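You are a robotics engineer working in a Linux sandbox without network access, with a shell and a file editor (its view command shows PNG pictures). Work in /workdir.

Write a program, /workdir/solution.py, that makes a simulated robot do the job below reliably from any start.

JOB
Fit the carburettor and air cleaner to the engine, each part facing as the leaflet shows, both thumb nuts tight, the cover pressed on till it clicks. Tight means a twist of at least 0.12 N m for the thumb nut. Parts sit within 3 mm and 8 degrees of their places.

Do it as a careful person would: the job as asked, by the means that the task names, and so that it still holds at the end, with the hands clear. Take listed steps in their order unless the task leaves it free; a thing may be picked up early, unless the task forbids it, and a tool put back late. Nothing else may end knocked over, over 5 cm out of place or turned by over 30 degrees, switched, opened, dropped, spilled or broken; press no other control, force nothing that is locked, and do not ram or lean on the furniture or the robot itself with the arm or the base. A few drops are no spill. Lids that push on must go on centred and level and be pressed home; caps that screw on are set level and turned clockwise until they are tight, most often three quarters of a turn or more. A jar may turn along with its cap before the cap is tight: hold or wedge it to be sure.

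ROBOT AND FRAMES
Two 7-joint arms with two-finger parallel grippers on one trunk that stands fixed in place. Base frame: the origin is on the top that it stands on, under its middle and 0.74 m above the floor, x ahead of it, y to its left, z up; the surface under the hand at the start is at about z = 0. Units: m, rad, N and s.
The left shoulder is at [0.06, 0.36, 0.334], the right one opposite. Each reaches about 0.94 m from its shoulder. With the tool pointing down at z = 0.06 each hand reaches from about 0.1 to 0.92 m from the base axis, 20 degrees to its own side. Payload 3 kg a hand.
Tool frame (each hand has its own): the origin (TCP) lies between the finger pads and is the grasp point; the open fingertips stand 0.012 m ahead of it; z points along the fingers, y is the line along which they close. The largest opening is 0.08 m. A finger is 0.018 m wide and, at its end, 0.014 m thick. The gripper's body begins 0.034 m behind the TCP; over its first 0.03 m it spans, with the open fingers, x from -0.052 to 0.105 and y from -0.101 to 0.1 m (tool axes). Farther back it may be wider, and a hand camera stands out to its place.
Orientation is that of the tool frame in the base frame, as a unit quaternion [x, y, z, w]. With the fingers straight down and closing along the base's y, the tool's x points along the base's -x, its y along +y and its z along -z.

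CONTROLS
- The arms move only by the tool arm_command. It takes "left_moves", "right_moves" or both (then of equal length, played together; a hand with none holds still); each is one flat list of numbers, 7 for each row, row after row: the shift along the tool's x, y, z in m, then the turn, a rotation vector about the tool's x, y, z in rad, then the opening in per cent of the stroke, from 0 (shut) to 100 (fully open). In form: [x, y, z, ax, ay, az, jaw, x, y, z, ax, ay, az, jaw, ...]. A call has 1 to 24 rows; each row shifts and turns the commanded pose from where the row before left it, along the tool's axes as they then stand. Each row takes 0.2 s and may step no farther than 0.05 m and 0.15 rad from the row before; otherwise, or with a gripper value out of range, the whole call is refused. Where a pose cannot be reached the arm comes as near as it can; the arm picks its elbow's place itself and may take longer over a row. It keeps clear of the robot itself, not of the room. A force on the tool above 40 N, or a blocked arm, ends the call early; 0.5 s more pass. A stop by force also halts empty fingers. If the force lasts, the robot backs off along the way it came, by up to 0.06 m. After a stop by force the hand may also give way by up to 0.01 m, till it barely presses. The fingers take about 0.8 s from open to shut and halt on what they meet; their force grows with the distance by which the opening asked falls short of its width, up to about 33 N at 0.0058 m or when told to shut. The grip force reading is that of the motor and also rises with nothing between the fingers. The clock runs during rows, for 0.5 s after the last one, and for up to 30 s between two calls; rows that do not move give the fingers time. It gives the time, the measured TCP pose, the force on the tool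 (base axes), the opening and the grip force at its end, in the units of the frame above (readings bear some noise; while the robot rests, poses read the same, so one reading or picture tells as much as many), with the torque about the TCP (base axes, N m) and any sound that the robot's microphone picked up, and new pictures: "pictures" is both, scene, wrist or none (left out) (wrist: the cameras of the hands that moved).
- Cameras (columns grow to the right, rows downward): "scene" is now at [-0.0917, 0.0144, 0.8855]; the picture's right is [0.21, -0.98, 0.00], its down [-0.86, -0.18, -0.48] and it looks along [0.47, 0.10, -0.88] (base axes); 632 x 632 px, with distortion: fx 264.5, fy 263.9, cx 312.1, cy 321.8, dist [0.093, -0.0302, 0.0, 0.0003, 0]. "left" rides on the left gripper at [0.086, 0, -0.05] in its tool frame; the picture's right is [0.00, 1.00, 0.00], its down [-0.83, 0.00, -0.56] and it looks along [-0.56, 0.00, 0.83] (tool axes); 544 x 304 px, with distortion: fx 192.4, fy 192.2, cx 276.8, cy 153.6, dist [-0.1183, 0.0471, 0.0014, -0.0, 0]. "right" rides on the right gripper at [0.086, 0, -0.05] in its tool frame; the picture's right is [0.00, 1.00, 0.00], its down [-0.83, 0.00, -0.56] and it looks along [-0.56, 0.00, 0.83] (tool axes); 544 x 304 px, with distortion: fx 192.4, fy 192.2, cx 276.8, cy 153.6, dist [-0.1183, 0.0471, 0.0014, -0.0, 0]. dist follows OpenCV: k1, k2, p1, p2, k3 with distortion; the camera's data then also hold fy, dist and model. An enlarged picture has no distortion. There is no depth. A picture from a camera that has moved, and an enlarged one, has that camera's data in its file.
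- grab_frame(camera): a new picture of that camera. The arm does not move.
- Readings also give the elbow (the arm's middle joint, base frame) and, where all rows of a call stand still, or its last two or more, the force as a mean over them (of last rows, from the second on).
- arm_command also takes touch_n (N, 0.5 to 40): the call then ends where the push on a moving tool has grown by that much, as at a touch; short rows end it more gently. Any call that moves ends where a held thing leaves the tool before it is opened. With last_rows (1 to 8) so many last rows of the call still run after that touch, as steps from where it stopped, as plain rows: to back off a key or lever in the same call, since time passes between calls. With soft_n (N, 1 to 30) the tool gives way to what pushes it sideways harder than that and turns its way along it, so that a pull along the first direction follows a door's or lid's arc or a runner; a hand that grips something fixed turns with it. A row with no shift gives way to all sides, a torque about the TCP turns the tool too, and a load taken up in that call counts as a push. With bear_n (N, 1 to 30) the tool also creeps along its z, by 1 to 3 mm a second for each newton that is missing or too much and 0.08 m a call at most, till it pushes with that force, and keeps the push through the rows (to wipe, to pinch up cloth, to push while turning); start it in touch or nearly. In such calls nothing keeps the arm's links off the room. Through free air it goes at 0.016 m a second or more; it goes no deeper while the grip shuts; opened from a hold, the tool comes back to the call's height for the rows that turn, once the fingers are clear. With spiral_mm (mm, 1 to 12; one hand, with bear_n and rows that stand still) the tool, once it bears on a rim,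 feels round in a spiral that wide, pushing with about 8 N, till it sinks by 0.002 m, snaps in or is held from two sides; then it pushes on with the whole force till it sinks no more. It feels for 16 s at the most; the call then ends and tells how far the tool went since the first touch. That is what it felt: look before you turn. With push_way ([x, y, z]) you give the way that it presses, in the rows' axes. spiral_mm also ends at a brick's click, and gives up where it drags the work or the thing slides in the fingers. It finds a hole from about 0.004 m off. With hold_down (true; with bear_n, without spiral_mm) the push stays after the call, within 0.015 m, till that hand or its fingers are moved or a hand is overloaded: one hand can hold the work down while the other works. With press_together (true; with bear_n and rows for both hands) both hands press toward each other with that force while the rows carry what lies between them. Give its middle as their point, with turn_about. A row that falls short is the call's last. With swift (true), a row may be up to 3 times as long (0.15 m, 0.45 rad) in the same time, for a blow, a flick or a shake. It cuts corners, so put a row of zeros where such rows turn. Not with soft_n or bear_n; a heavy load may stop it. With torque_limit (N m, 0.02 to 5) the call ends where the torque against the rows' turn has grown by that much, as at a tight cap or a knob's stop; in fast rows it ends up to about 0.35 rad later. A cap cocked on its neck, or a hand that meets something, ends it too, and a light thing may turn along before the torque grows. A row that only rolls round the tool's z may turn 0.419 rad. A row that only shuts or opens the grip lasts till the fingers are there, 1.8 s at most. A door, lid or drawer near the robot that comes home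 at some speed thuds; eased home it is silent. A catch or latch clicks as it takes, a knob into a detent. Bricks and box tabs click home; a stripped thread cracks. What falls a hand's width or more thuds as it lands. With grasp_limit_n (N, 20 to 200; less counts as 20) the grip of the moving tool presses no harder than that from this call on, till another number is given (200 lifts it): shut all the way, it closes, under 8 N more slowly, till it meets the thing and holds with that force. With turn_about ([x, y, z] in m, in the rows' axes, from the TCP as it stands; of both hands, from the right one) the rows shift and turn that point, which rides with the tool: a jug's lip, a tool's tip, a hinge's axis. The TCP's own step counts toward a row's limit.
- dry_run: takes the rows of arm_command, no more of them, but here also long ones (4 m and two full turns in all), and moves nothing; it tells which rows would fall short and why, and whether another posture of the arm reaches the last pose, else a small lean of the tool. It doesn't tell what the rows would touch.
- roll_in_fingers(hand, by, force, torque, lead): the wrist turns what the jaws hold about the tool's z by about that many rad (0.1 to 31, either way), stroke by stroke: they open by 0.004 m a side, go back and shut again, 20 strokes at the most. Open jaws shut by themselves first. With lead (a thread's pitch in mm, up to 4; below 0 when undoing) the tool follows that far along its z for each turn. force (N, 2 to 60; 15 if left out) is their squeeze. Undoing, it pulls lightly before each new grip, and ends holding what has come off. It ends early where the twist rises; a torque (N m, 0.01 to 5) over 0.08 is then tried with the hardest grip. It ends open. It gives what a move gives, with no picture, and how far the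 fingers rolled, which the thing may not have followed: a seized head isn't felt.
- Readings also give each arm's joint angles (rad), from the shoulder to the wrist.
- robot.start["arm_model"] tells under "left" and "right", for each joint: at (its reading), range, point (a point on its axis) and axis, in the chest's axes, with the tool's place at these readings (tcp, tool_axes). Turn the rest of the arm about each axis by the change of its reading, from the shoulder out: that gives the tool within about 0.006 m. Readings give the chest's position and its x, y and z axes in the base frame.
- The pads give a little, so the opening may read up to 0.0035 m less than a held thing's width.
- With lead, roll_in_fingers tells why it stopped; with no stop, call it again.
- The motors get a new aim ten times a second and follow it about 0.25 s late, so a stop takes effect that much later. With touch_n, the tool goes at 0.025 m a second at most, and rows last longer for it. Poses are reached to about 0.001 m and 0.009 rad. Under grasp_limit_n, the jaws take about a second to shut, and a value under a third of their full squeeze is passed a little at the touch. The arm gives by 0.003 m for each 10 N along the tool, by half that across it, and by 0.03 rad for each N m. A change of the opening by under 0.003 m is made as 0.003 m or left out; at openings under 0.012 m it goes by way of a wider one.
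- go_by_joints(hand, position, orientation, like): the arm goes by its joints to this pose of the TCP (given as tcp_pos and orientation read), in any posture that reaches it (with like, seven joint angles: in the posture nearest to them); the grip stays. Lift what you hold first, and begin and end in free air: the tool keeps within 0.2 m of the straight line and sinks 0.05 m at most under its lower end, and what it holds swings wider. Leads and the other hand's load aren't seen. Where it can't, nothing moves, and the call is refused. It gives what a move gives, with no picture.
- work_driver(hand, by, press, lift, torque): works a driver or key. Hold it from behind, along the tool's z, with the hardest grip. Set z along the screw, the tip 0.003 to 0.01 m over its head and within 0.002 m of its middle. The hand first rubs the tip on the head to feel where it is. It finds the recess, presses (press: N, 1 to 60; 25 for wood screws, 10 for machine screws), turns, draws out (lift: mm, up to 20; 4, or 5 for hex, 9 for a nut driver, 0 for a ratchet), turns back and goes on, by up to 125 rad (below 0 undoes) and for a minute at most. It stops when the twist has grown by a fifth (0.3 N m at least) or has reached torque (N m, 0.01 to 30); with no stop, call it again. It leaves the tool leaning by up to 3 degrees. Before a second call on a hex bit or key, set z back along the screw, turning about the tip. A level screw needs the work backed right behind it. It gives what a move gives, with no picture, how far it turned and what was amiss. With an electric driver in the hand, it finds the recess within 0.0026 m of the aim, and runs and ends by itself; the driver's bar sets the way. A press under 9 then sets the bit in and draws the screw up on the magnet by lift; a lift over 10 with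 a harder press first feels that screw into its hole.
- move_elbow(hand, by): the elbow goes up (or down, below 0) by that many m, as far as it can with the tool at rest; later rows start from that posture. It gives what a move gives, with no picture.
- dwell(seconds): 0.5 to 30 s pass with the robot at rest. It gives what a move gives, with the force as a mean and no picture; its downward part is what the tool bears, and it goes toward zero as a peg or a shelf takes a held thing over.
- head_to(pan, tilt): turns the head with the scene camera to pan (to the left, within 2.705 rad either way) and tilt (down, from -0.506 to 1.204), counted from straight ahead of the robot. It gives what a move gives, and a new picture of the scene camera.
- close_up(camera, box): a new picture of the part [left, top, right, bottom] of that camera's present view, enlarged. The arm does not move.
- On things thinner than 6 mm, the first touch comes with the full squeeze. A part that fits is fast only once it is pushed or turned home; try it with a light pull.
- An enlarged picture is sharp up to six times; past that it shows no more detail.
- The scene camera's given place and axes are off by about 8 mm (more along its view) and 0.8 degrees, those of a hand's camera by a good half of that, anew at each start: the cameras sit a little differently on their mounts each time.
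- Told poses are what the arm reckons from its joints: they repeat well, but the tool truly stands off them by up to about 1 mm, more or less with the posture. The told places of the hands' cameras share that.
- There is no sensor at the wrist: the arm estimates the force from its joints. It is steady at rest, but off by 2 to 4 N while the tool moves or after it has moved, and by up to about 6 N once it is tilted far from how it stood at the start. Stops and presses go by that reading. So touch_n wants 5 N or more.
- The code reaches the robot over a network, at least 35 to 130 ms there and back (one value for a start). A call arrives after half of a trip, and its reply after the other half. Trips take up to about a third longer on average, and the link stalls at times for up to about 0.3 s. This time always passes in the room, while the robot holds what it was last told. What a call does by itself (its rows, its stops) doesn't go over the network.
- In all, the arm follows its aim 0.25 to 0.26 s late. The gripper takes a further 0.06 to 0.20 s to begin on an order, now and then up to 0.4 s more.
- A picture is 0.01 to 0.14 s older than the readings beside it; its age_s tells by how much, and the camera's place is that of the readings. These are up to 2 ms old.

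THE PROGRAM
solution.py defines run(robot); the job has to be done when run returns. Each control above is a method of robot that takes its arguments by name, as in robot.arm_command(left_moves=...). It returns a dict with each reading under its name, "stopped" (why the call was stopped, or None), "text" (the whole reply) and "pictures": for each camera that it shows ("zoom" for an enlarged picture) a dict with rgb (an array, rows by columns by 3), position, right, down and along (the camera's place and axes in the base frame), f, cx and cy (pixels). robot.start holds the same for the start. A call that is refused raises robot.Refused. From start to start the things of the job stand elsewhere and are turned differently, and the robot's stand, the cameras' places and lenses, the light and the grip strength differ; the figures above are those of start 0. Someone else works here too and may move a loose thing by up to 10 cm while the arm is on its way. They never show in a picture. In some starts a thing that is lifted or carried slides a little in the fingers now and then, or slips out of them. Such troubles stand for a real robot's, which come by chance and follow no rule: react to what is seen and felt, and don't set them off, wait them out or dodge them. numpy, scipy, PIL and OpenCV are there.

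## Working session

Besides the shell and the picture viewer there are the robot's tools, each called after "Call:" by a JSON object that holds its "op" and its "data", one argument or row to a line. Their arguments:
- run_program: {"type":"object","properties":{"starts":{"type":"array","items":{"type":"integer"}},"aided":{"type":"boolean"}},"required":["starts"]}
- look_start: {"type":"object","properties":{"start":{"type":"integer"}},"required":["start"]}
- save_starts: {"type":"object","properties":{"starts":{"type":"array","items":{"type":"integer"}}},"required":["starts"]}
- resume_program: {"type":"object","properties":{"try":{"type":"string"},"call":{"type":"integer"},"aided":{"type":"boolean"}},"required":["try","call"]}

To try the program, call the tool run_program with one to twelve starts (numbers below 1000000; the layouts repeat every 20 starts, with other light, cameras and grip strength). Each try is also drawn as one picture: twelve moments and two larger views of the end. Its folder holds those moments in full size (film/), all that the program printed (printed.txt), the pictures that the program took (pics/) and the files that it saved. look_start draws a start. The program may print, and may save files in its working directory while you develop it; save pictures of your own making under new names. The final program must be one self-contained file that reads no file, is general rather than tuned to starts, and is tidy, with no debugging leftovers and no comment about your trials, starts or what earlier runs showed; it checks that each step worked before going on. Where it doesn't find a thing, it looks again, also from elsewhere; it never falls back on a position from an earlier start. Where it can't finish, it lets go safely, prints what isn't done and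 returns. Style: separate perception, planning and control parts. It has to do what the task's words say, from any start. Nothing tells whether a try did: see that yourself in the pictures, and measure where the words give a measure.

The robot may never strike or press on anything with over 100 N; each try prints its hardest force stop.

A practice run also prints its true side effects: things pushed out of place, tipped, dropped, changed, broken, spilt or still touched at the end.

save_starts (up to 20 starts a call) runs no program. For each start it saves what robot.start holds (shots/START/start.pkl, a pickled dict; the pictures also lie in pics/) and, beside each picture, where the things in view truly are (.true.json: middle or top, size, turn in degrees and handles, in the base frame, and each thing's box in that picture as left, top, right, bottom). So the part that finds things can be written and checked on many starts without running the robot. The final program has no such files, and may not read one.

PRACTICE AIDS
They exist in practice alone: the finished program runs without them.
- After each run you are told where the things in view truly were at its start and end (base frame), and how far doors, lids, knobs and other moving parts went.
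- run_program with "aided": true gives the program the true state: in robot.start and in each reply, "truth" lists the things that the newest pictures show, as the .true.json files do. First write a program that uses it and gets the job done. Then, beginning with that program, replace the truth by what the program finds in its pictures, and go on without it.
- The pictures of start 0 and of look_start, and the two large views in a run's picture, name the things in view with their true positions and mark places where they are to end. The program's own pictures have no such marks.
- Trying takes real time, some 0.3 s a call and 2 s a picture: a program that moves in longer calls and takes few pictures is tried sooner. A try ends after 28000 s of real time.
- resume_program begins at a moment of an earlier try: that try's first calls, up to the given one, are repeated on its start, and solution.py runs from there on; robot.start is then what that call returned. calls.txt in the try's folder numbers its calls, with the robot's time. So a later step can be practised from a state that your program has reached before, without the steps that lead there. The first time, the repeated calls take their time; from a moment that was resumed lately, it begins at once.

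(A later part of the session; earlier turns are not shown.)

View /workdir/pics/a.png

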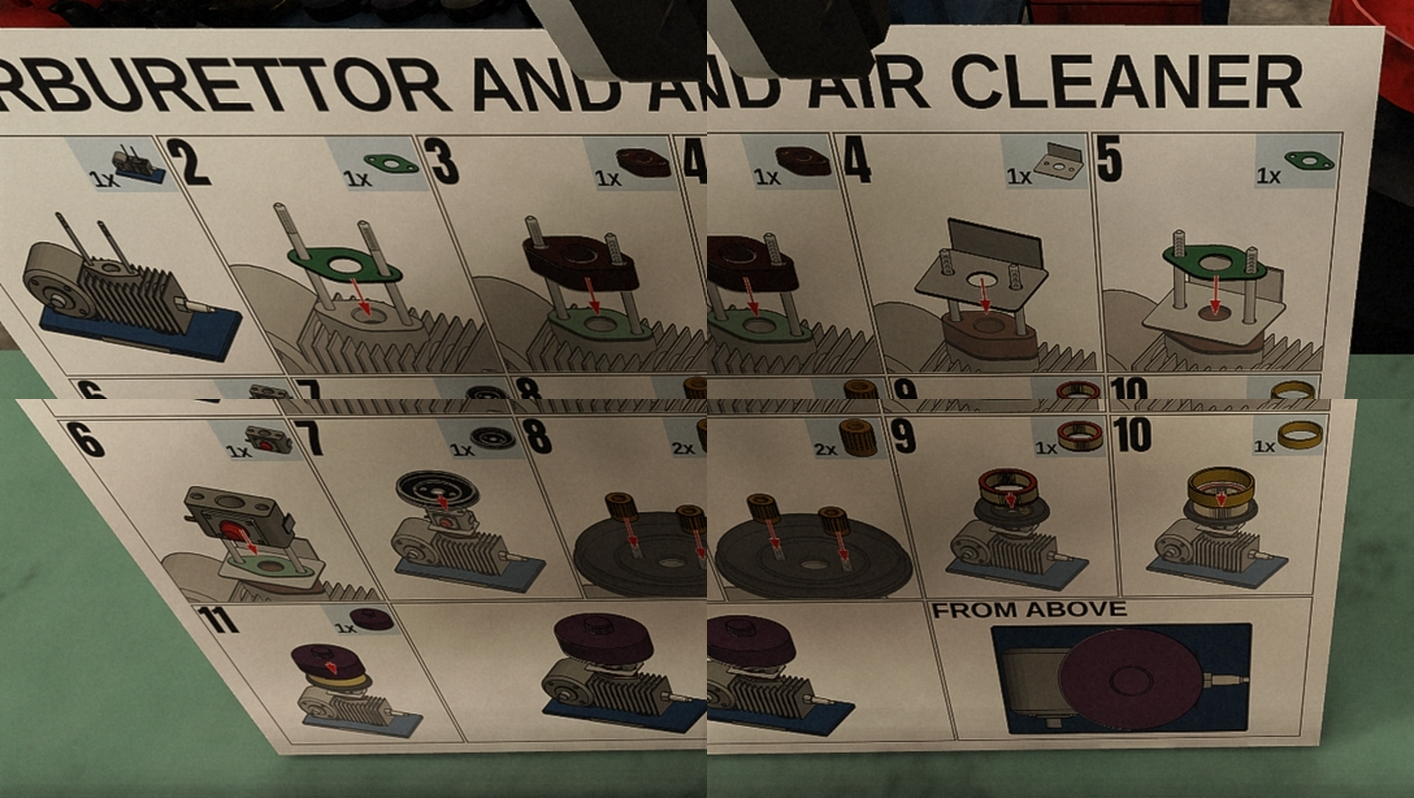

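View /workdir/pics/b.png

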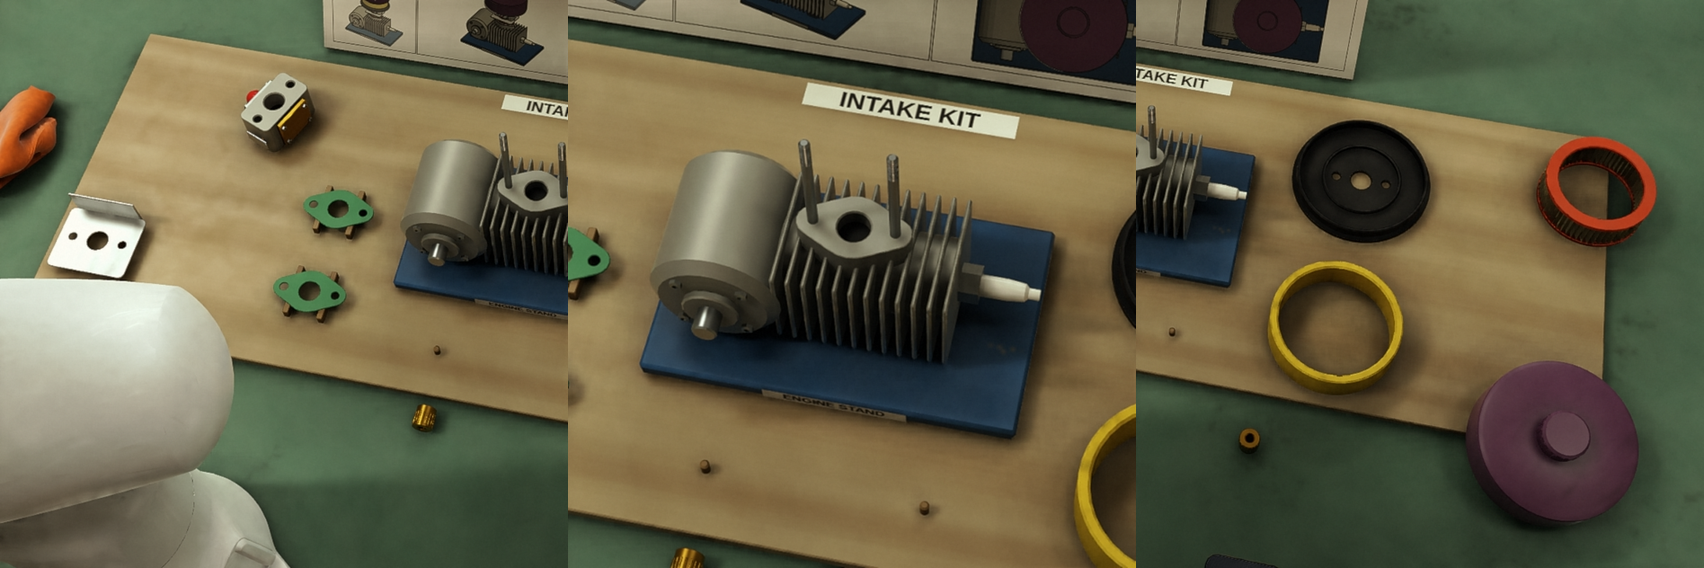

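```bash
cd /workdir; cat shots/0/pics/000_scene.true.json | cut -c1-1500; echo; python3 - <<'EOF'
import json
for s in range(20):
    seen={}
    for c in ['scene','left','right']:
        d=json.load(open(f'shots/{s}/pics/000_{c}.true.json'))
        if isinstance(d,dict): d=d.get('things',d)
        for t in d:
            seen[(t['name'],tuple(t['centre']))]=t
    print('---',s)
    for k in sorted(seen):
        t=seen[k]
        print('  ',t['name'],t['centre'],t.get('size'),t.get('yaw'),t.get('tilt'),t.get('foot_top_z'))
EOF
```

```text
{"time_s": 0.0, "things": [{"name": "intake gasket", "centre": [0.29, 0.325, 0.02], "size": [0.062, 0.038, 0.002], "yaw": -90.0, "tilt": 0, "foot_top_z": [0.019, 0.021], "box": [244, 324, 260, 334]}, {"name": "baffle plate", "centre": [0.299, 0.515, 0.031], "size": [0.068, 0.058, 0.024], "yaw": -90.0, "tilt": 0, "foot_top_z": [0.019, 0.043], "box": [191, 307, 214, 326]}, {"name": "intake gasket", "centre": [0.37, 0.325, 0.02], "size": [0.062, 0.038, 0.002], "yaw": -90.0, "tilt": 0, "foot_top_z": [0.019, 0.021], "box": [250, 307, 266, 315]}, {"name": "new carburettor", "centre": [0.456, 0.409, 0.027], "size": [0.071, 0.055, 0.034], "yaw": 158.0, "tilt": 0, "foot_top_z": [0.01, 0.044], "box": [236, 280, 253, 298]}, {"name": "filter base", "centre": [0.437, -0.045, 0.017], "size": [0.122, 0.122, 0.014], "yaw": -90.0, "tilt": 0, "foot_top_z": [0.01, 0.024], "box": [342, 299, 374, 327]}, {"name": "pleated element", "centre": [0.458, -0.244, 0.026], "size": [0.092, 0.092, 0.032], "yaw": -144.0, "tilt": 0, "foot_top_z": [0.01, 0.042], "box": [399, 302, 428, 329]}, {"name": "pre-filter sleeve", "centre": [0.288, -0.04, 0.025], "size": [0.107, 0.107, 0.03], "yaw": -90.0, "tilt": 0, "foot_top_z": [0.01, 0.04], "box": [336, 332, 368, 364]}, {"name":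 "thumb nut", "centre": [0.206, 0.206, 0.008], "size": [0.016, 0.016, 0.017], "yaw": -90.0, "tilt": 90, "foot_top_z": [-0.002, 0.018], "box": [275, 355, 281, 361]}, {"name": "thumb nut", "centre": [0.185, 0.012, 0.009], "size": [0.016, 0.016,

--- 0
   baffle plate [0.299, 0.515, 0.031] [0.068, 0.058, 0.024] -90.0 0 [0.019, 0.043]
   filter base [0.437, -0.045, 0.017] [0.122, 0.122, 0.014] -90.0 0 [0.01, 0.024]
   filter cover [0.224, -0.217, 0.035] [0.122, 0.122, 0.056] 141.0 7 [-0.003, 0.073]
   intake gasket [0.29, 0.325, 0.02] [0.062, 0.038, 0.002] -90.0 0 [0.019, 0.021]
   intake gasket [0.37, 0.325, 0.02] [0.062, 0.038, 0.002] -90.0 0 [0.019, 0.021]
   intake kit board [0.375, 0.15, 0.01] [0.82, 0.3, 0.019] -90.0 0 [0.0, 0.019]
   intake leaflet [0.643, 0.186, 0.133] [0.42, 0.193, 0.265] -89.0 0 [0.0, 0.265]
   new carburettor [0.456, 0.409, 0.027] [0.071, 0.055, 0.034] 158.0 0 [0.01, 0.044]
   pleated element [0.458, -0.244, 0.026] [0.092, 0.092, 0.032] -144.0 0 [0.01, 0.042]
   pre-filter sleeve [0.288, -0.04, 0.025] [0.107, 0.107, 0.03] -90.0 0 [0.01, 0.04]
   short engine [0.375, 0.155, 0.09] [0.21, 0.13, 0.159] -90.0 0 [0.01, 0.169]
   thumb nut [0.185, 0.012, 0.009] [0.016, 0.016, 0.017] -80.0 0 [0.0, 0.017]
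   thumb nut [0.206, 0.206, 0.008] [0.016, 0.016, 0.017] -90.0 90 [-0.002, 0.018]
   towel [0.338, 0.704, 0.022] None None None None
--- 1
   baffle plate [0.299, 0.415, 0.031] [0.068, 0.058, 0.024] -90.0 0 [0.019, 0.043]
   filter base [0.437, -0.145, 0.017] [0.122, 0.122, 0.014] -90.0 0 [0.01, 0.024]
   filter cover [0.271, -0.307, 0.038] [0.122, 0.122, 0.056] -143.0 0 [0.01, 0.066]
   intake gasket [0.29, 0.225, 0.02] [0.062, 0.038, 0.002] -90.0 0 [0.019, 0.021]
   intake gasket [0.37, 0.225, 0.02] [0.062, 0.038, 0.002] -90.0 0 [0.019, 0.021]
   intake kit board [0.375, 0.05, 0.01] [0.82, 0.3, 0.019] -90.0 0 [0.0, 0.019]
   intake leaflet [0.645, 0.05, 0.133] [0.42, 0.193, 0.265] -90.0 0 [0.0, 0.265]
   new carburettor [0.455, 0.32, 0.027] [0.071, 0.055, 0.034] -156.0 0 [0.01, 0.044]
   pleated element [0.516, -0.302, 0.026] [0.092, 0.092, 0.032] -96.0 0 [0.01, 0.042]
   pre-filter sleeve [0.288, -0.14, 0.025] [0.107, 0.107, 0.03] -90.0 0 [0.01, 0.04]
   short engine [0.375, 0.055, 0.09] [0.21, 0.13, 0.159] -90.0 0 [0.01, 0.169]
   thumb nut [0.185, 0.073, 0.009] [0.016, 0.016, 0.017] 144.0 0 [0.0, 0.017]
   thumb nut [0.382, 0.365, 0.019] [0.016, 0.016, 0.017] 5.0 0 [0.01, 0.027]
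   towel [0.338, 0.604, 0.022] None None None None
--- 2
   baffle plate [0.299, 0.415, 0.031] [0.068, 0.058, 0.024] -90.0 0 [0.019, 0.043]
   filter base [0.437, -0.145, 0.017] [0.122, 0.122, 0.014] -90.0 0 [0.01, 0.024]
   filter cover [0.254, -0.317, 0.037] [0.122, 0.122, 0.056] 65.0 9 [-0.003, 0.077]
   insulator block [0.217, 0.388, 0.015] [0.062, 0.038, 0.016] 115.0 24 [-0.005, 0.035]
   intake gasket [0.29, 0.225, 0.02] [0.062, 0.038, 0.002] -90.0 0 [0.019, 0.021]
   intake gasket [0.37, 0.225, 0.02] [0.062, 0.038, 0.002] -90.0 0 [0.019, 0.021]
   intake kit board [0.375, 0.05, 0.01] [0.82, 0.3, 0.019] -90.0 0 [0.0, 0.019]
   intake leaflet [0.648, 0.048, 0.133] [0.42, 0.193, 0.265] -92.0 0 [0.0, 0.265]
   new carburettor [0.428, 0.365, 0.027] [0.071, 0.055, 0.034] 95.0 0 [0.01, 0.044]
   pleated element [0.462, -0.328, 0.026] [0.092, 0.092, 0.032] 109.0 0 [0.01, 0.042]
   pre-filter sleeve [0.233, -0.131, 0.025] [0.107, 0.107, 0.03] 93.0 0 [0.01, 0.04]
   short engine [0.375, 0.055, 0.09] [0.21, 0.13, 0.159] -90.0 0 [0.01, 0.169]
--- 3
   baffle plate [0.299, 0.415, 0.031] [0.068, 0.058, 0.024] -90.0 0 [0.019, 0.043]
   filter base [0.437, -0.145, 0.017] [0.122, 0.122, 0.014] -90.0 0 [0.01, 0.024]
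   filter cover [0.295, -0.314, 0.038] [0.122, 0.122, 0.056] -165.0 0 [0.01, 0.066]
   insulator block [0.195, 0.28, 0.013] [0.062, 0.038, 0.016] -2.0 10 [0.0, 0.026]
   intake gasket [0.29, 0.225, 0.02] [0.062, 0.038, 0.002] -90.0 0 [0.019, 0.021]
   intake gasket [0.37, 0.225, 0.02] [0.062, 0.038, 0.002] -90.0 0 [0.019, 0.021]
   intake leaflet [0.646, 0.049, 0.133] [0.42, 0.193, 0.265] -89.0 0 [0.0, 0.265]
   new carburettor [0.421, 0.385, 0.027] [0.071, 0.055, 0.034] 103.0 0 [0.01, 0.044]
   pleated element [0.466, -0.354, 0.026] [0.092, 0.092, 0.032] 103.0 0 [0.01, 0.042]
   pre-filter sleeve [0.288, -0.14, 0.025] [0.107, 0.107, 0.03] -90.0 0 [0.01, 0.04]
   short engine [0.375, 0.055, 0.09] [0.21, 0.13, 0.159] -90.0 0 [0.01, 0.169]
   thumb nut [0.201, -0.115, 0.009] [0.016, 0.016, 0.017] -100.0 0 [0.0, 0.017]
   thumb nut [0.262, 0.11, 0.019] [0.016, 0.016, 0.017] -90.0 0 [0.01, 0.027]
   towel [0.338, 0.604, 0.022] None None None None
--- 4
   baffle plate [0.299, 0.315, 0.031] [0.068, 0.058, 0.024] -90.0 0 [0.019, 0.043]
   filter base [0.437, -0.245, 0.017] [0.122, 0.122, 0.014] -90.0 0 [0.01, 0.024]
   filter cover [0.259, -0.398, 0.038] [0.122, 0.122, 0.056] -136.0 0 [0.01, 0.066]
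   insulator block [0.22, 0.259, 0.016] [0.062, 0.038, 0.016] -110.0 29 [-0.005, 0.037]
   intake gasket [0.29, 0.125, 0.02] [0.062, 0.038, 0.002] -90.0 0 [0.019, 0.021]
   intake gasket [0.37, 0.125, 0.02] [0.062, 0.038, 0.002] -90.0 0 [0.019, 0.021]
   intake kit board [0.375, -0.05, 0.01] [0.82, 0.3, 0.019] -90.0 0 [0.0, 0.019]
   intake leaflet [0.643, -0.029, 0.133] [0.42, 0.193, 0.265] -91.0 0 [0.0, 0.265]
   new carburettor [0.441, 0.238, 0.027] [0.071, 0.055, 0.034] 149.0 0 [0.01, 0.044]
   pleated element [0.471, -0.375, 0.026] [0.092, 0.092, 0.032] 74.0 0 [0.01, 0.042]
   pre-filter sleeve [0.288, -0.24, 0.025] [0.107, 0.107, 0.03] -90.0 0 [0.01, 0.04]
   short engine [0.375, -0.045, 0.09] [0.21, 0.13, 0.159] -90.0 0 [0.01, 0.169]
   thumb nut [0.174, -0.205, 0.009] [0.016, 0.016, 0.017] -173.0 0 [0.0, 0.017]
   thumb nut [0.33, 0.256, 0.019] [0.016, 0.016, 0.017] 81.0 0 [0.01, 0.027]
--- 5
   baffle plate [0.299, 0.265, 0.031] [0.068, 0.058, 0.024] -90.0 0 [0.019, 0.043]
   filter base [0.437, -0.295, 0.017] [0.122, 0.122, 0.014] -90.0 0 [0.01, 0.024]
   filter cover [0.255, -0.476, 0.036] [0.122, 0.122, 0.056] 25.0 8 [-0.002, 0.075]
   insulator block [0.22, 0.06, 0.017] [0.062, 0.038, 0.016] -25.0 18 [-0.002, 0.036]
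   intake gasket [0.29, 0.075, 0.02] [0.062, 0.038, 0.002] -90.0 0 [0.019, 0.021]
   intake gasket [0.37, 0.075, 0.02] [0.062, 0.038, 0.002] -90.0 0 [0.019, 0.021]
   intake leaflet [0.644, -0.018, 0.133] [0.42, 0.193, 0.265] -90.0 0 [0.0, 0.265]
   new carburettor [0.38, 0.163, 0.027] [0.071, 0.055, 0.034] 158.0 0 [0.01, 0.044]
   pleated element [0.5, -0.462, 0.026] [0.092, 0.092, 0.032] -45.0 0 [0.01, 0.042]
   pre-filter sleeve [0.288, -0.29, 0.025] [0.107, 0.107, 0.03] -90.0 0 [0.01, 0.04]
   short engine [0.375, -0.095, 0.09] [0.21, 0.13, 0.159] -90.0 0 [0.01, 0.169]
   thumb nut [0.207, -0.146, 0.009] [0.016, 0.016, 0.017] -154.0 0 [0.0, 0.017]
   thumb nut [0.256, -0.016, 0.019] [0.016, 0.016, 0.017] 81.0 0 [0.01, 0.027]
--- 6
   baffle plate [0.299, 0.415, 0.031] [0.068, 0.058, 0.024] -90.0 0 [0.019, 0.043]
   filter base [0.437, -0.145, 0.017] [0.122, 0.122, 0.014] -90.0 0 [0.01, 0.024]
   filter cover [0.27, -0.319, 0.038] [0.122, 0.122, 0.056] -19.0 0 [0.01, 0.066]
   insulator block [0.168, 0.203, 0.008] [0.062, 0.038, 0.016] 176.0 0 [0.0, 0.016]
   intake gasket [0.29, 0.225, 0.02] [0.062, 0.038, 0.002] -90.0 0 [0.019, 0.021]
   intake gasket [0.37, 0.225, 0.02] [0.062, 0.038, 0.002] -90.0 0 [0.019, 0.021]
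   intake kit board [0.375, 0.05, 0.01] [0.82, 0.3, 0.019] -90.0 0 [0.0, 0.019]
   intake leaflet [0.652, 0.042, 0.133] [0.42, 0.193, 0.265] -89.0 0 [0.0, 0.265]
   new carburettor [0.461, 0.392, 0.027] [0.071, 0.055, 0.034] -107.0 0 [0.01, 0.044]
   pleated element [0.503, -0.282, 0.026] [0.092, 0.092, 0.032] 12.0 0 [0.01, 0.042]
   pre-filter sleeve [0.288, -0.14, 0.025] [0.107, 0.107, 0.03] -90.0 0 [0.01, 0.04]
   short engine [0.375, 0.055, 0.09] [0.21, 0.13, 0.159] -90.0 0 [0.01, 0.169]
   thumb nut [0.18, 0.026, 0.009] [0.016, 0.016, 0.017] 162.0 0 [0.0, 0.017]
   thumb nut [0.442, 0.271, 0.019] [0.016, 0.016, 0.017] 10.0 0 [0.01, 0.027]
--- 7
   baffle plate [0.299, 0.315, 0.031] [0.068, 0.058, 0.024] -90.0 0 [0.019, 0.043]
   filter base [0.437, -0.245, 0.017] [0.122, 0.122, 0.014] -90.0 0 [0.01, 0.024]
   filter cover [0.299, -0.407, 0.038] [0.122, 0.122, 0.056] 83.0 0 [0.01, 0.066]
   insulator block [0.21, 0.156, 0.014] [0.062, 0.038, 0.016] 140.0 14 [-0.002, 0.031]
   intake gasket [0.29, 0.125, 0.02] [0.062, 0.038, 0.002] -90.0 0 [0.019, 0.021]
   intake gasket [0.37, 0.125, 0.02] [0.062, 0.038, 0.002] -90.0 0 [0.019, 0.021]
   intake leaflet [0.646, -0.044, 0.133] [0.42, 0.193, 0.265] -88.0 0 [0.0, 0.265]
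   new carburettor [0.395, 0.346, 0.027] [0.071, 0.055, 0.034] 25.0 0 [0.01, 0.044]
   pleated element [0.489, -0.398, 0.026] [0.092, 0.092, 0.032] 141.0 0 [0.01, 0.042]
   pre-filter sleeve [0.288, -0.24, 0.025] [0.107, 0.107, 0.03] -90.0 0 [0.01, 0.04]
   short engine [0.375, -0.045, 0.09] [0.21, 0.13, 0.159] -90.0 0 [0.01, 0.169]
   thumb nut [0.26, -0.151, 0.019] [0.016, 0.016, 0.017] 40.0 0 [0.01, 0.027]
   thumb nut [0.33, 0.222, 0.019] [0.016, 0.016, 0.017] -81.0 0 [0.01, 0.027]
   towel [0.338, 0.504, 0.022] None None None None
--- 8
   baffle plate [0.299, 0.415, 0.031] [0.068, 0.058, 0.024] -90.0 0 [0.019, 0.043]
   filter base [0.437, -0.145, 0.017] [0.122, 0.122, 0.014] -90.0 0 [0.01, 0.024]
   filter cover [0.256, -0.322, 0.037] [0.122, 0.122, 0.056] 150.0 9 [-0.002, 0.076]
   insulator block [0.212, 0.394, 0.015] [0.062, 0.038, 0.016] 47.0 16 [-0.003, 0.032]
   intake gasket [0.29, 0.225, 0.02] [0.062, 0.038, 0.002] -90.0 0 [0.019, 0.021]
   intake gasket [0.37, 0.225, 0.02] [0.062, 0.038, 0.002] -90.0 0 [0.019, 0.021]
   intake kit board [0.375, 0.05, 0.01] [0.82, 0.3, 0.019] -90.0 0 [0.0, 0.019]
   intake leaflet [0.641, 0.075, 0.133] [0.42, 0.193, 0.265] -91.0 0 [0.0, 0.265]
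   new carburettor [0.475, 0.379, 0.027] [0.071, 0.055, 0.034] 83.0 0 [0.01, 0.044]
   pleated element [0.509, -0.349, 0.024] [0.092, 0.092, 0.032] 54.0 10 [-0.002, 0.049]
   pre-filter sleeve [0.288, -0.14, 0.025] [0.107, 0.107, 0.03] -90.0 0 [0.01, 0.04]
   short engine [0.375, 0.055, 0.09] [0.21, 0.13, 0.159] -90.0 0 [0.01, 0.169]
   thumb nut [0.208, 0.064, 0.009] [0.016, 0.016, 0.017] 29.0 0 [0.0, 0.017]
   thumb nut [0.41, 0.362, 0.019] [0.016, 0.016, 0.017] -158.0 0 [0.01, 0.027]
--- 9
   baffle plate [0.299, 0.415, 0.031] [0.068, 0.058, 0.024] -90.0 0 [0.019, 0.043]
   filter base [0.437, -0.145, 0.017] [0.122, 0.122, 0.014] -90.0 0 [0.01, 0.024]
   filter cover [0.236, -0.322, 0.036] [0.122, 0.122, 0.056] -93.0 7 [-0.003, 0.074]
   insulator block [0.214, 0.257, 0.015] [0.062, 0.038, 0.016] -21.0 15 [-0.001, 0.032]
   intake gasket [0.29, 0.225, 0.02] [0.062, 0.038, 0.002] -90.0 0 [0.019, 0.021]
   intake gasket [0.37, 0.225, 0.02] [0.062, 0.038, 0.002] -90.0 0 [0.019, 0.021]
   intake kit board [0.375, 0.05, 0.01] [0.82, 0.3, 0.019] -90.0 0 [0.0, 0.019]
   intake leaflet [0.648, 0.045, 0.133] [0.42, 0.193, 0.265] -90.0 0 [0.0, 0.265]
   new carburettor [0.48, 0.317, 0.027] [0.071, 0.055, 0.034] 7.0 0 [0.01, 0.044]
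   pleated element [0.521, -0.345, 0.023] [0.092, 0.092, 0.032] -138.0 9 [-0.001, 0.048]
   pre-filter sleeve [0.288, -0.14, 0.025] [0.107, 0.107, 0.03] -90.0 0 [0.01, 0.04]
   short engine [0.375, 0.055, 0.09] [0.21, 0.13, 0.159] -90.0 0 [0.01, 0.169]
   thumb nut [0.205, 0.017, 0.009] [0.016, 0.016, 0.017] 17.0 0 [0.0, 0.017]
   thumb nut [0.234, 0.151, 0.019] [0.016, 0.016, 0.017] -140.0 0 [0.01, 0.027]
   towel [0.338, 0.604, 0.022] None None None None
--- 10
   baffle plate [0.299, 0.515, 0.031] [0.068, 0.058, 0.024] -90.0 0 [0.019, 0.043]
   filter base [0.457, -0.045, 0.017] [0.122, 0.122, 0.014] 1.0 0 [0.01, 0.024]
   filter cover [0.195, -0.211, 0.034] [0.122, 0.122, 0.056] 136.0 6 [-0.003, 0.072]
   intake gasket [0.29, 0.325, 0.02] [0.062, 0.038, 0.002] -90.0 0 [0.019, 0.021]
   intake gasket [0.37, 0.325, 0.02] [0.062, 0.038, 0.002] -90.0 0 [0.019, 0.021]
   intake kit board [0.375, 0.15, 0.01] [0.82, 0.3, 0.019] -90.0 0 [0.0, 0.019]
   intake leaflet [0.645, 0.227, 0.133] [0.42, 0.193, 0.265] -90.0 0 [0.0, 0.265]
   new carburettor [0.444, 0.398, 0.027] [0.071, 0.055, 0.034] 71.0 0 [0.01, 0.044]
   pleated element [0.457, -0.217, 0.026] [0.092, 0.092, 0.032] -147.0 0 [0.01, 0.042]
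   pre-filter sleeve [0.288, -0.04, 0.025] [0.107, 0.107, 0.03] -90.0 0 [0.01, 0.04]
   short engine [0.375, 0.155, 0.09] [0.21, 0.13, 0.159] -90.0 0 [0.01, 0.169]
   thumb nut [0.27, 0.16, 0.019] [0.016, 0.016, 0.017] -115.0 0 [0.01, 0.027]
   thumb nut [0.272, 0.252, 0.019] [0.016, 0.016, 0.017] -76.0 0 [0.01, 0.027]
--- 11
   baffle plate [0.299, 0.415, 0.031] [0.068, 0.058, 0.024] -90.0 0 [0.019, 0.043]
   filter base [0.437, -0.145, 0.017] [0.122, 0.122, 0.014] -90.0 0 [0.01, 0.024]
   filter cover [0.301, -0.329, 0.038] [0.122, 0.122, 0.056] -102.0 0 [0.01, 0.066]
   insulator block [0.207, 0.229, 0.014] [0.062, 0.038, 0.016] -132.0 14 [-0.003, 0.03]
   intake gasket [0.29, 0.225, 0.02] [0.062, 0.038, 0.002] -90.0 0 [0.019, 0.021]
   intake gasket [0.37, 0.225, 0.02] [0.062, 0.038, 0.002] -90.0 0 [0.019, 0.021]
   intake kit board [0.375, 0.05, 0.01] [0.82, 0.3, 0.019] -90.0 0 [0.0, 0.019]
   intake leaflet [0.648, 0.04, 0.133] [0.42, 0.193, 0.265] -91.0 0 [0.0, 0.265]
   new carburettor [0.427, 0.33, 0.027] [0.071, 0.055, 0.034] -124.0 0 [0.01, 0.044]
   pleated element [0.505, -0.339, 0.025] [0.092, 0.092, 0.032] -142.0 12 [-0.001, 0.051]
   pre-filter sleeve [0.288, -0.14, 0.025] [0.107, 0.107, 0.03] -90.0 0 [0.01, 0.04]
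   short engine [0.375, 0.055, 0.09] [0.21, 0.13, 0.159] -90.0 0 [0.01, 0.169]
   thumb nut [0.175, -0.044, 0.009] [0.016, 0.016, 0.017] -179.0 0 [0.0, 0.017]
   thumb nut [0.318, 0.314, 0.019] [0.016, 0.016, 0.017] 118.0 0 [0.01, 0.027]
   towel [0.338, 0.604, 0.022] None None None None
--- 12
   baffle plate [0.299, 0.415, 0.031] [0.068, 0.058, 0.024] -90.0 0 [0.019, 0.043]
   filter base [0.437, -0.145, 0.017] [0.122, 0.122, 0.014] -90.0 0 [0.01, 0.024]
   filter cover [0.268, -0.282, 0.038] [0.122, 0.122, 0.056] 12.0 0 [0.01, 0.066]
   insulator block [0.172, 0.187, 0.008] [0.062, 0.038, 0.016] -110.0 0 [0.0, 0.016]
   intake gasket [0.29, 0.225, 0.02] [0.062, 0.038, 0.002] -90.0 0 [0.019, 0.021]
   intake gasket [0.37, 0.225, 0.02] [0.062, 0.038, 0.002] -90.0 0 [0.019, 0.021]
   intake kit board [0.375, 0.05, 0.01] [0.82, 0.3, 0.019] -90.0 0 [0.0, 0.019]
   intake leaflet [0.645, 0.085, 0.133] [0.42, 0.193, 0.265] -92.0 0 [0.0, 0.265]
   new carburettor [0.407, 0.397, 0.027] [0.071, 0.055, 0.034] 162.0 0 [0.01, 0.044]
   pleated element [0.438, -0.319, 0.026] [0.092, 0.092, 0.032] 22.0 0 [0.01, 0.042]
   pre-filter sleeve [0.288, -0.14, 0.025] [0.107, 0.107, 0.03] -90.0 0 [0.01, 0.04]
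   short engine [0.375, 0.055, 0.09] [0.21, 0.13, 0.159] -90.0 0 [0.01, 0.169]
   thumb nut [0.182, -0.015, 0.009] [0.016, 0.016, 0.017] 108.0 0 [0.0, 0.017]
   thumb nut [0.375, 0.338, 0.019] [0.016, 0.016, 0.017] -75.0 0 [0.01, 0.027]
--- 13
   baffle plate [0.299, 0.415, 0.031] [0.068, 0.058, 0.024] -90.0 0 [0.019, 0.043]
   filter base [0.437, -0.145, 0.017] [0.122, 0.122, 0.014] -90.0 0 [0.01, 0.024]
   filter cover [0.268, -0.366, 0.035] [0.122, 0.122, 0.056] 31.0 7 [-0.003, 0.073]
   insulator block [0.209, 0.316, 0.014] [0.062, 0.038, 0.016] -43.0 15 [-0.003, 0.031]
   intake gasket [0.29, 0.225, 0.02] [0.062, 0.038, 0.002] -90.0 0 [0.019, 0.021]
   intake gasket [0.37, 0.225, 0.02] [0.062, 0.038, 0.002] -90.0 0 [0.019, 0.021]
   intake kit board [0.375, 0.05, 0.01] [0.82, 0.3, 0.019] -90.0 0 [0.0, 0.019]
   intake leaflet [0.647, 0.017, 0.133] [0.42, 0.193, 0.265] -90.0 0 [0.0, 0.265]
   new carburettor [0.427, 0.361, 0.027] [0.071, 0.055, 0.034] -44.0 0 [0.01, 0.044]
   pleated element [0.469, -0.331, 0.026] [0.092, 0.092, 0.032] -60.0 0 [0.01, 0.042]
   pre-filter sleeve [0.278, -0.132, 0.025] [0.107, 0.107, 0.03] 16.0 0 [0.01, 0.04]
   short engine [0.375, 0.055, 0.09] [0.21, 0.13, 0.159] -90.0 0 [0.01, 0.169]
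   thumb nut [0.236, 0.041, 0.019] [0.016, 0.016, 0.017] -146.0 0 [0.01, 0.027]
   thumb nut [0.247, 0.145, 0.019] [0.016, 0.016, 0.017] -126.0 0 [0.01, 0.027]
--- 14
   baffle plate [0.299, 0.415, 0.031] [0.068, 0.058, 0.024] -90.0 0 [0.019, 0.043]
   filter base [0.437, -0.145, 0.017] [0.122, 0.122, 0.014] -90.0 0 [0.01, 0.024]
   filter cover [0.293, -0.377, 0.036] [0.122, 0.122, 0.056] -16.0 8 [-0.002, 0.074]
   insulator block [0.214, 0.399, 0.014] [0.062, 0.038, 0.016] -78.0 21 [-0.002, 0.031]
   intake gasket [0.29, 0.225, 0.02] [0.062, 0.038, 0.002] -90.0 0 [0.019, 0.021]
   intake gasket [0.37, 0.225, 0.02] [0.062, 0.038, 0.002] -90.0 0 [0.019, 0.021]
   intake leaflet [0.64, 0.069, 0.133] [0.42, 0.193, 0.265] -89.0 0 [0.0, 0.265]
   new carburettor [0.475, 0.357, 0.027] [0.071, 0.055, 0.034] -40.0 0 [0.01, 0.044]
   pleated element [0.521, -0.294, 0.026] [0.092, 0.092, 0.032] 57.0 0 [0.01, 0.042]
   pre-filter sleeve [0.288, -0.14, 0.025] [0.107, 0.107, 0.03] -90.0 0 [0.01, 0.04]
   short engine [0.375, 0.055, 0.09] [0.21, 0.13, 0.159] -90.0 0 [0.01, 0.169]
   thumb nut [0.167, -0.121, 0.009] [0.016, 0.016, 0.017] 9.0 0 [0.0, 0.017]
   thumb nut [0.253, 0.131, 0.019] [0.016, 0.016, 0.017] 75.0 0 [0.01, 0.027]
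   towel [0.338, 0.604, 0.022] None None None None
--- 15
   baffle plate [0.299, 0.415, 0.031] [0.068, 0.058, 0.024] -90.0 0 [0.019, 0.043]
   filter base [0.437, -0.145, 0.017] [0.122, 0.122, 0.014] -90.0 0 [0.01, 0.024]
   filter cover [0.238, -0.366, 0.034] [0.122, 0.122, 0.056] 91.0 6 [-0.002, 0.071]
   insulator block [0.259, 0.327, 0.018] [0.062, 0.038, 0.016] 37.0 0 [0.01, 0.026]
   intake gasket [0.29, 0.225, 0.02] [0.062, 0.038, 0.002] -90.0 0 [0.019, 0.021]
   intake gasket [0.37, 0.225, 0.02] [0.062, 0.038, 0.002] -90.0 0 [0.019, 0.021]
   intake kit board [0.375, 0.05, 0.01] [0.82, 0.3, 0.019] -90.0 0 [0.0, 0.019]
   intake leaflet [0.64, 0.034, 0.133] [0.42, 0.193, 0.265] -91.0 0 [0.0, 0.265]
   new carburettor [0.488, 0.348, 0.027] [0.071, 0.055, 0.034] -156.0 0 [0.01, 0.044]
   pleated element [0.463, -0.307, 0.026] [0.092, 0.092, 0.032] -172.0 0 [0.01, 0.042]
   pre-filter sleeve [0.288, -0.14, 0.025] [0.107, 0.107, 0.03] -90.0 0 [0.01, 0.04]
   short engine [0.375, 0.055, 0.09] [0.21, 0.13, 0.159] -90.0 0 [0.01, 0.169]
   thumb nut [0.247, 0.028, 0.019] [0.016, 0.016, 0.017] -79.0 0 [0.01, 0.027]
   thumb nut [0.366, 0.37, 0.019] [0.016, 0.016, 0.017] 46.0 0 [0.01, 0.027]
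--- 16
   baffle plate [0.299, 0.415, 0.031] [0.068, 0.058, 0.024] -90.0 0 [0.019, 0.043]
   filter base [0.437, -0.145, 0.017] [0.122, 0.122, 0.014] -90.0 0 [0.01, 0.024]
   filter cover [0.305, -0.341, 0.038] [0.122, 0.122, 0.056] -162.0 0 [0.01, 0.066]
   insulator block [0.184, 0.168, 0.008] [0.062, 0.038, 0.016] -69.0 0 [0.0, 0.016]
   intake gasket [0.29, 0.225, 0.02] [0.062, 0.038, 0.002] -90.0 0 [0.019, 0.021]
   intake gasket [0.37, 0.225, 0.02] [0.062, 0.038, 0.002] -90.0 0 [0.019, 0.021]
   intake leaflet [0.652, -0.002, 0.133] [0.42, 0.193, 0.265] -91.0 0 [0.0, 0.265]
   new carburettor [0.43, 0.366, 0.027] [0.071, 0.055, 0.034] 79.0 0 [0.01, 0.044]
   pleated element [0.508, -0.342, 0.024] [0.092, 0.092, 0.032] 42.0 11 [-0.001, 0.049]
   pre-filter sleeve [0.306, -0.136, 0.025] [0.107, 0.107, 0.03] -5.0 0 [0.01, 0.04]
   thumb nut [0.194, 0.059, 0.009] [0.016, 0.016, 0.017] -163.0 0 [0.0, 0.017]
   thumb nut [0.287, 0.132, 0.019] [0.016, 0.016, 0.017] -2.0 0 [0.01, 0.027]
--- 17
   baffle plate [0.299, 0.265, 0.031] [0.068, 0.058, 0.024] -90.0 0 [0.019, 0.043]
   filter base [0.465, -0.292, 0.017] [0.122, 0.122, 0.014] -5.0 0 [0.01, 0.024]
   filter cover [0.249, -0.465, 0.037] [0.122, 0.122, 0.056] -25.0 9 [-0.003, 0.077]
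   insulator block [0.176, 0.044, 0.008] [0.062, 0.038, 0.016] 55.0 0 [0.0, 0.016]
   intake gasket [0.29, 0.075, 0.02] [0.062, 0.038, 0.002] -90.0 0 [0.019, 0.021]
   intake gasket [0.37, 0.075, 0.02] [0.062, 0.038, 0.002] -90.0 0 [0.019, 0.021]
   intake kit board [0.375, -0.1, 0.01] [0.82, 0.3, 0.019] -90.0 0 [0.0, 0.019]
   intake leaflet [0.649, -0.072, 0.133] [0.42, 0.193, 0.265] -91.0 0 [0.0, 0.265]
   new carburettor [0.421, 0.219, 0.027] [0.071, 0.055, 0.034] 78.0 0 [0.01, 0.044]
   pleated element [0.491, -0.456, 0.026] [0.092, 0.092, 0.032] 50.0 0 [0.01, 0.042]
   pre-filter sleeve [0.288, -0.29, 0.025] [0.107, 0.107, 0.03] -90.0 0 [0.01, 0.04]
   short engine [0.375, -0.095, 0.09] [0.21, 0.13, 0.159] -90.0 0 [0.01, 0.169]
   thumb nut [0.178, -0.143, 0.009] [0.016, 0.016, 0.017] -46.0 0 [0.0, 0.017]
   thumb nut [0.233, -0.058, 0.019] [0.016, 0.016, 0.017] 115.0 0 [0.01, 0.027]
--- 18
   baffle plate [0.299, 0.415, 0.031] [0.068, 0.058, 0.024] -90.0 0 [0.019, 0.043]
   filter base [0.437, -0.145, 0.017] [0.122, 0.122, 0.014] -90.0 0 [0.01, 0.024]
   filter cover [0.242, -0.34, 0.035] [0.122, 0.122, 0.056] -19.0 7 [-0.002, 0.072]
   insulator block [0.216, 0.177, 0.015] [0.062, 0.038, 0.016] -107.0 24 [-0.004, 0.033]
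   intake gasket [0.29, 0.225, 0.02] [0.062, 0.038, 0.002] -90.0 0 [0.019, 0.021]
   intake gasket [0.37, 0.225, 0.02] [0.062, 0.038, 0.002] -90.0 0 [0.019, 0.021]
   intake kit board [0.375, 0.05, 0.01] [0.82, 0.3, 0.019] -90.0 0 [0.0, 0.019]
   intake leaflet [0.647, 0.031, 0.133] [0.42, 0.193, 0.265] -90.0 0 [0.0, 0.265]
   new carburettor [0.46, 0.28, 0.027] [0.071, 0.055, 0.034] -33.0 0 [0.01, 0.044]
   pleated element [0.532, -0.318, 0.025] [0.092, 0.092, 0.032] -80.0 12 [-0.002, 0.051]
   pre-filter sleeve [0.288, -0.14, 0.025] [0.107, 0.107, 0.03] -90.0 0 [0.01, 0.04]
   short engine [0.375, 0.055, 0.09] [0.21, 0.13, 0.159] -90.0 0 [0.01, 0.169]
   thumb nut [0.274, 0.044, 0.019] [0.016, 0.016, 0.017] 93.0 0 [0.01, 0.027]
   thumb nut [0.28, 0.132, 0.019] [0.016, 0.016, 0.017] -107.0 0 [0.01, 0.027]
--- 19
   baffle plate [0.299, 0.215, 0.031] [0.068, 0.058, 0.024] -90.0 0 [0.019, 0.043]
   filter base [0.437, -0.345, 0.017] [0.122, 0.122, 0.014] -90.0 0 [0.01, 0.024]
   filter cover [0.279, -0.555, 0.037] [0.122, 0.122, 0.056] -176.0 8 [-0.002, 0.076]
   insulator block [0.262, 0.129, 0.018] [0.062, 0.038, 0.016] 147.0 0 [0.01, 0.026]
   intake gasket [0.29, 0.025, 0.02] [0.062, 0.038, 0.002] -90.0 0 [0.019, 0.021]
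   intake gasket [0.37, 0.025, 0.02] [0.062, 0.038, 0.002] -90.0 0 [0.019, 0.021]
   intake kit board [0.375, -0.15, 0.01] [0.82, 0.3, 0.019] -90.0 0 [0.0, 0.019]
   intake leaflet [0.644, -0.129, 0.133] [0.42, 0.193, 0.265] -91.0 0 [0.0, 0.265]
   new carburettor [0.441, 0.158, 0.027] [0.071, 0.055, 0.034] -155.0 0 [0.01, 0.044]
   pleated element [0.505, -0.548, 0.024] [0.092, 0.092, 0.032] -114.0 10 [-0.003, 0.051]
   pre-filter sleeve [0.288, -0.34, 0.025] [0.107, 0.107, 0.03] -90.0 0 [0.01, 0.04]
   short engine [0.375, -0.145, 0.09] [0.21, 0.13, 0.159] -90.0 0 [0.01, 0.169]
   thumb nut [0.229, -0.096, 0.019] [0.016, 0.016, 0.017] -42.0 0 [0.01, 0.027]
```

```bash
cd /workdir; python3 - <<'EOF'
from PIL import Image
import pickle
M=Image.new('RGB',(4*480,5*330))
for s in range(20):
    d=pickle.load(open(f'shots/{s}/start.pkl','rb'))
    p=d['pictures']['scene']
    im=Image.fromarray(p['rgb']).crop((130,170,500,425)).resize((480,330),Image.LANCZOS)
    M.paste(im,((s%4)*480,(s//4)*330))
    print(s,d['left_tcp_pos'],d['right_tcp_pos'],d['head pan, tilt'],p['position'],p['f'],p['rgb'].shape,d['chest position'], d['pictures']['left']['f'],d['pictures']['left']['rgb'].shape,d['pictures']['right']['f'])
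M.save('pics/a.png')
print({k:v for k,v in p.items() if k!='rgb'})
EOF
```

```text
0 [0.4525, 0.4963, 0.3817] [0.5919, 0.035, 0.3411] [0.208, 1.075] [-0.0917  0.0144  0.8855] 264.5 (632, 632, 3) [-0.0, 0.0, 0.3338] 192.4 (304, 544, 3) 192.4
1 [0.4199, 0.3943, 0.4024] [0.5596, -0.0407, 0.3714] [0.065, 1.1] [-0.0922  0.0044  0.8838] 290.4 (632, 632, 3) [0.0001, -0.0001, 0.3338] 192.4 (304, 544, 3) 192.4
2 [0.4426, 0.2656, 0.381] [0.5305, -0.093, 0.4313] [0.009, 1.11] [-9.280e-02  6.000e-04  8.832e-01] 255.4 (632, 632, 3) [0.0002, -0.0001, 0.334] 192.4 (304, 544, 3) 192.4
3 [0.4658, 0.4015, 0.3381] [0.6378, -0.181, 0.3869] [0.04, 1.098] [-0.0921  0.0027  0.8839] 281.3 (632, 632, 3) [0.0, -0.0, 0.334] 192.4 (304, 544, 3) 192.4
4 [0.5418, 0.3168, 0.4279] [0.5912, -0.2077, 0.345] [-0.113, 1.014] [-0.0862 -0.0084  0.8899] 265.3 (632, 632, 3) [-0.0, -0.0001, 0.3339] 192.4 (304, 544, 3) 192.4
5 [0.6006, 0.1172, 0.3909] [0.5575, -0.3364, 0.3649] [-0.251, 1.075] [-0.0924 -0.0173  0.8855] 283.4 (632, 632, 3) [0.0001, 0.0001, 0.3339] 192.4 (304, 544, 3) 192.4
6 [0.5701, 0.3918, 0.411] [0.4838, -0.0337, 0.4125] [0.021, 1.105] [-0.0925  0.0014  0.8835] 273.7 (632, 632, 3) [0.0001, 0.0002, 0.334] 192.4 (304, 544, 3) 192.4
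7 [0.5257, 0.3005, 0.3677] [0.5739, -0.1879, 0.3969] [-0.098, 1.1] [-0.0925 -0.0066  0.8837] 280.6 (632, 632, 3) [0.0, -0.0001, 0.334] 192.4 (304, 544, 3) 192.4
8 [0.4789, 0.3337, 0.3602] [0.5565, -0.0601, 0.334] [-0.014, 1.089] [-0.0912 -0.0009  0.8846] 311.7 (632, 632, 3) [0.0001, 0.0, 0.334] 192.4 (304, 544, 3) 192.4
9 [0.5118, 0.4348, 0.3699] [0.4826, -0.05, 0.4237] [0.037, 1.121] [-0.0938  0.0024  0.8824] 290.0 (632, 632, 3) [-0.0001, -0.0002, 0.334] 192.4 (304, 544, 3) 192.4
10 [0.4554, 0.4841, 0.4211] [0.4834, 0.0455, 0.426] [0.194, 1.068] [-0.0889  0.0139  0.882 ] 312.4 (632, 632, 3) [0.0004, -0.0001, 0.3338] 192.4 (304, 544, 3) 192.4
11 [0.4355, 0.3479, 0.3594] [0.5131, -0.022, 0.406] [0.017, 1.201] [-0.1003  0.0011  0.8774] 296.8 (632, 632, 3) [-0.0, -0.0001, 0.334] 192.4 (304, 544, 3) 192.4
12 [0.4853, 0.3803, 0.388] [0.5433, -0.0241, 0.3511] [-0.009, 1.114] [-9.320e-02 -6.000e-04  8.829e-01] 263.9 (632, 632, 3) [-0.0001, 0.0001, 0.3341] 192.4 (304, 544, 3) 192.4
13 [0.4173, 0.327, 0.3763] [0.5432, -0.0821, 0.3578] [-0.012, 1.042] [-0.0877 -0.0009  0.8879] 266.3 (632, 632, 3) [-0.0, 0.0, 0.334] 192.4 (304, 544, 3) 192.4
14 [0.4937, 0.3668, 0.3507] [0.6675, -0.1484, 0.3446] [-0.024, 1.084] [-0.091  -0.0018  0.8849] 280.3 (632, 632, 3) [-0.0001, -0.0001, 0.3342] 192.4 (304, 544, 3) 192.4
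15 [0.4205, 0.3301, 0.4291] [0.568, -0.0712, 0.3404] [-0.021, 1.086] [-0.091  -0.0014  0.8848] 256.5 (632, 632, 3) [0.0001, 0.0001, 0.3342] 192.4 (304, 544, 3) 192.4
16 [0.5551, 0.4045, 0.3723] [0.5832, -0.113, 0.4074] [0.056, 0.988] [-0.084   0.0043  0.8918] 293.0 (632, 632, 3) [-0.0, 0.0, 0.334] 192.4 (304, 544, 3) 192.4
17 [0.5548, 0.1656, 0.3661] [0.5264, -0.3155, 0.3378] [-0.246, 1.103] [-0.0943 -0.0164  0.8837] 279.9 (632, 632, 3) [0.0001, -0.0001, 0.334] 192.4 (304, 544, 3) 192.4
18 [0.4833, 0.3322, 0.3898] [0.482, -0.0553, 0.3757] [-0.016, 1.075] [-0.0903 -0.0011  0.8855] 312.4 (632, 632, 3) [0.0001, 0.0002, 0.334] 192.4 (304, 544, 3) 192.4
19 [0.5627, 0.0052, 0.3818] [0.4413, -0.4442, 0.3712] [-0.347, 1.056] [-0.093  -0.0242  0.8869] 254.7 (632, 632, 3) [0.0001, -0.0001, 0.3341] 192.4 (304, 544, 3) 192.4
{'position': array([-0.093 , -0.0242,  0.8869]), 'right': array([-0.3406, -0.9402,  0.    ]), 'down': array([-0.818 ,  0.2963, -0.4931]), 'along': array([ 0.4636, -0.168 , -0.87  ]), 'f': 254.7, 'cx': 312.1, 'cy': 321.8, 'fy': 254.2, 'dist': array([ 0.093 , -0.0302,  0.    ,  0.0003,  0.    ]), 'model': 'radial', 'age_s': 0.027}
```

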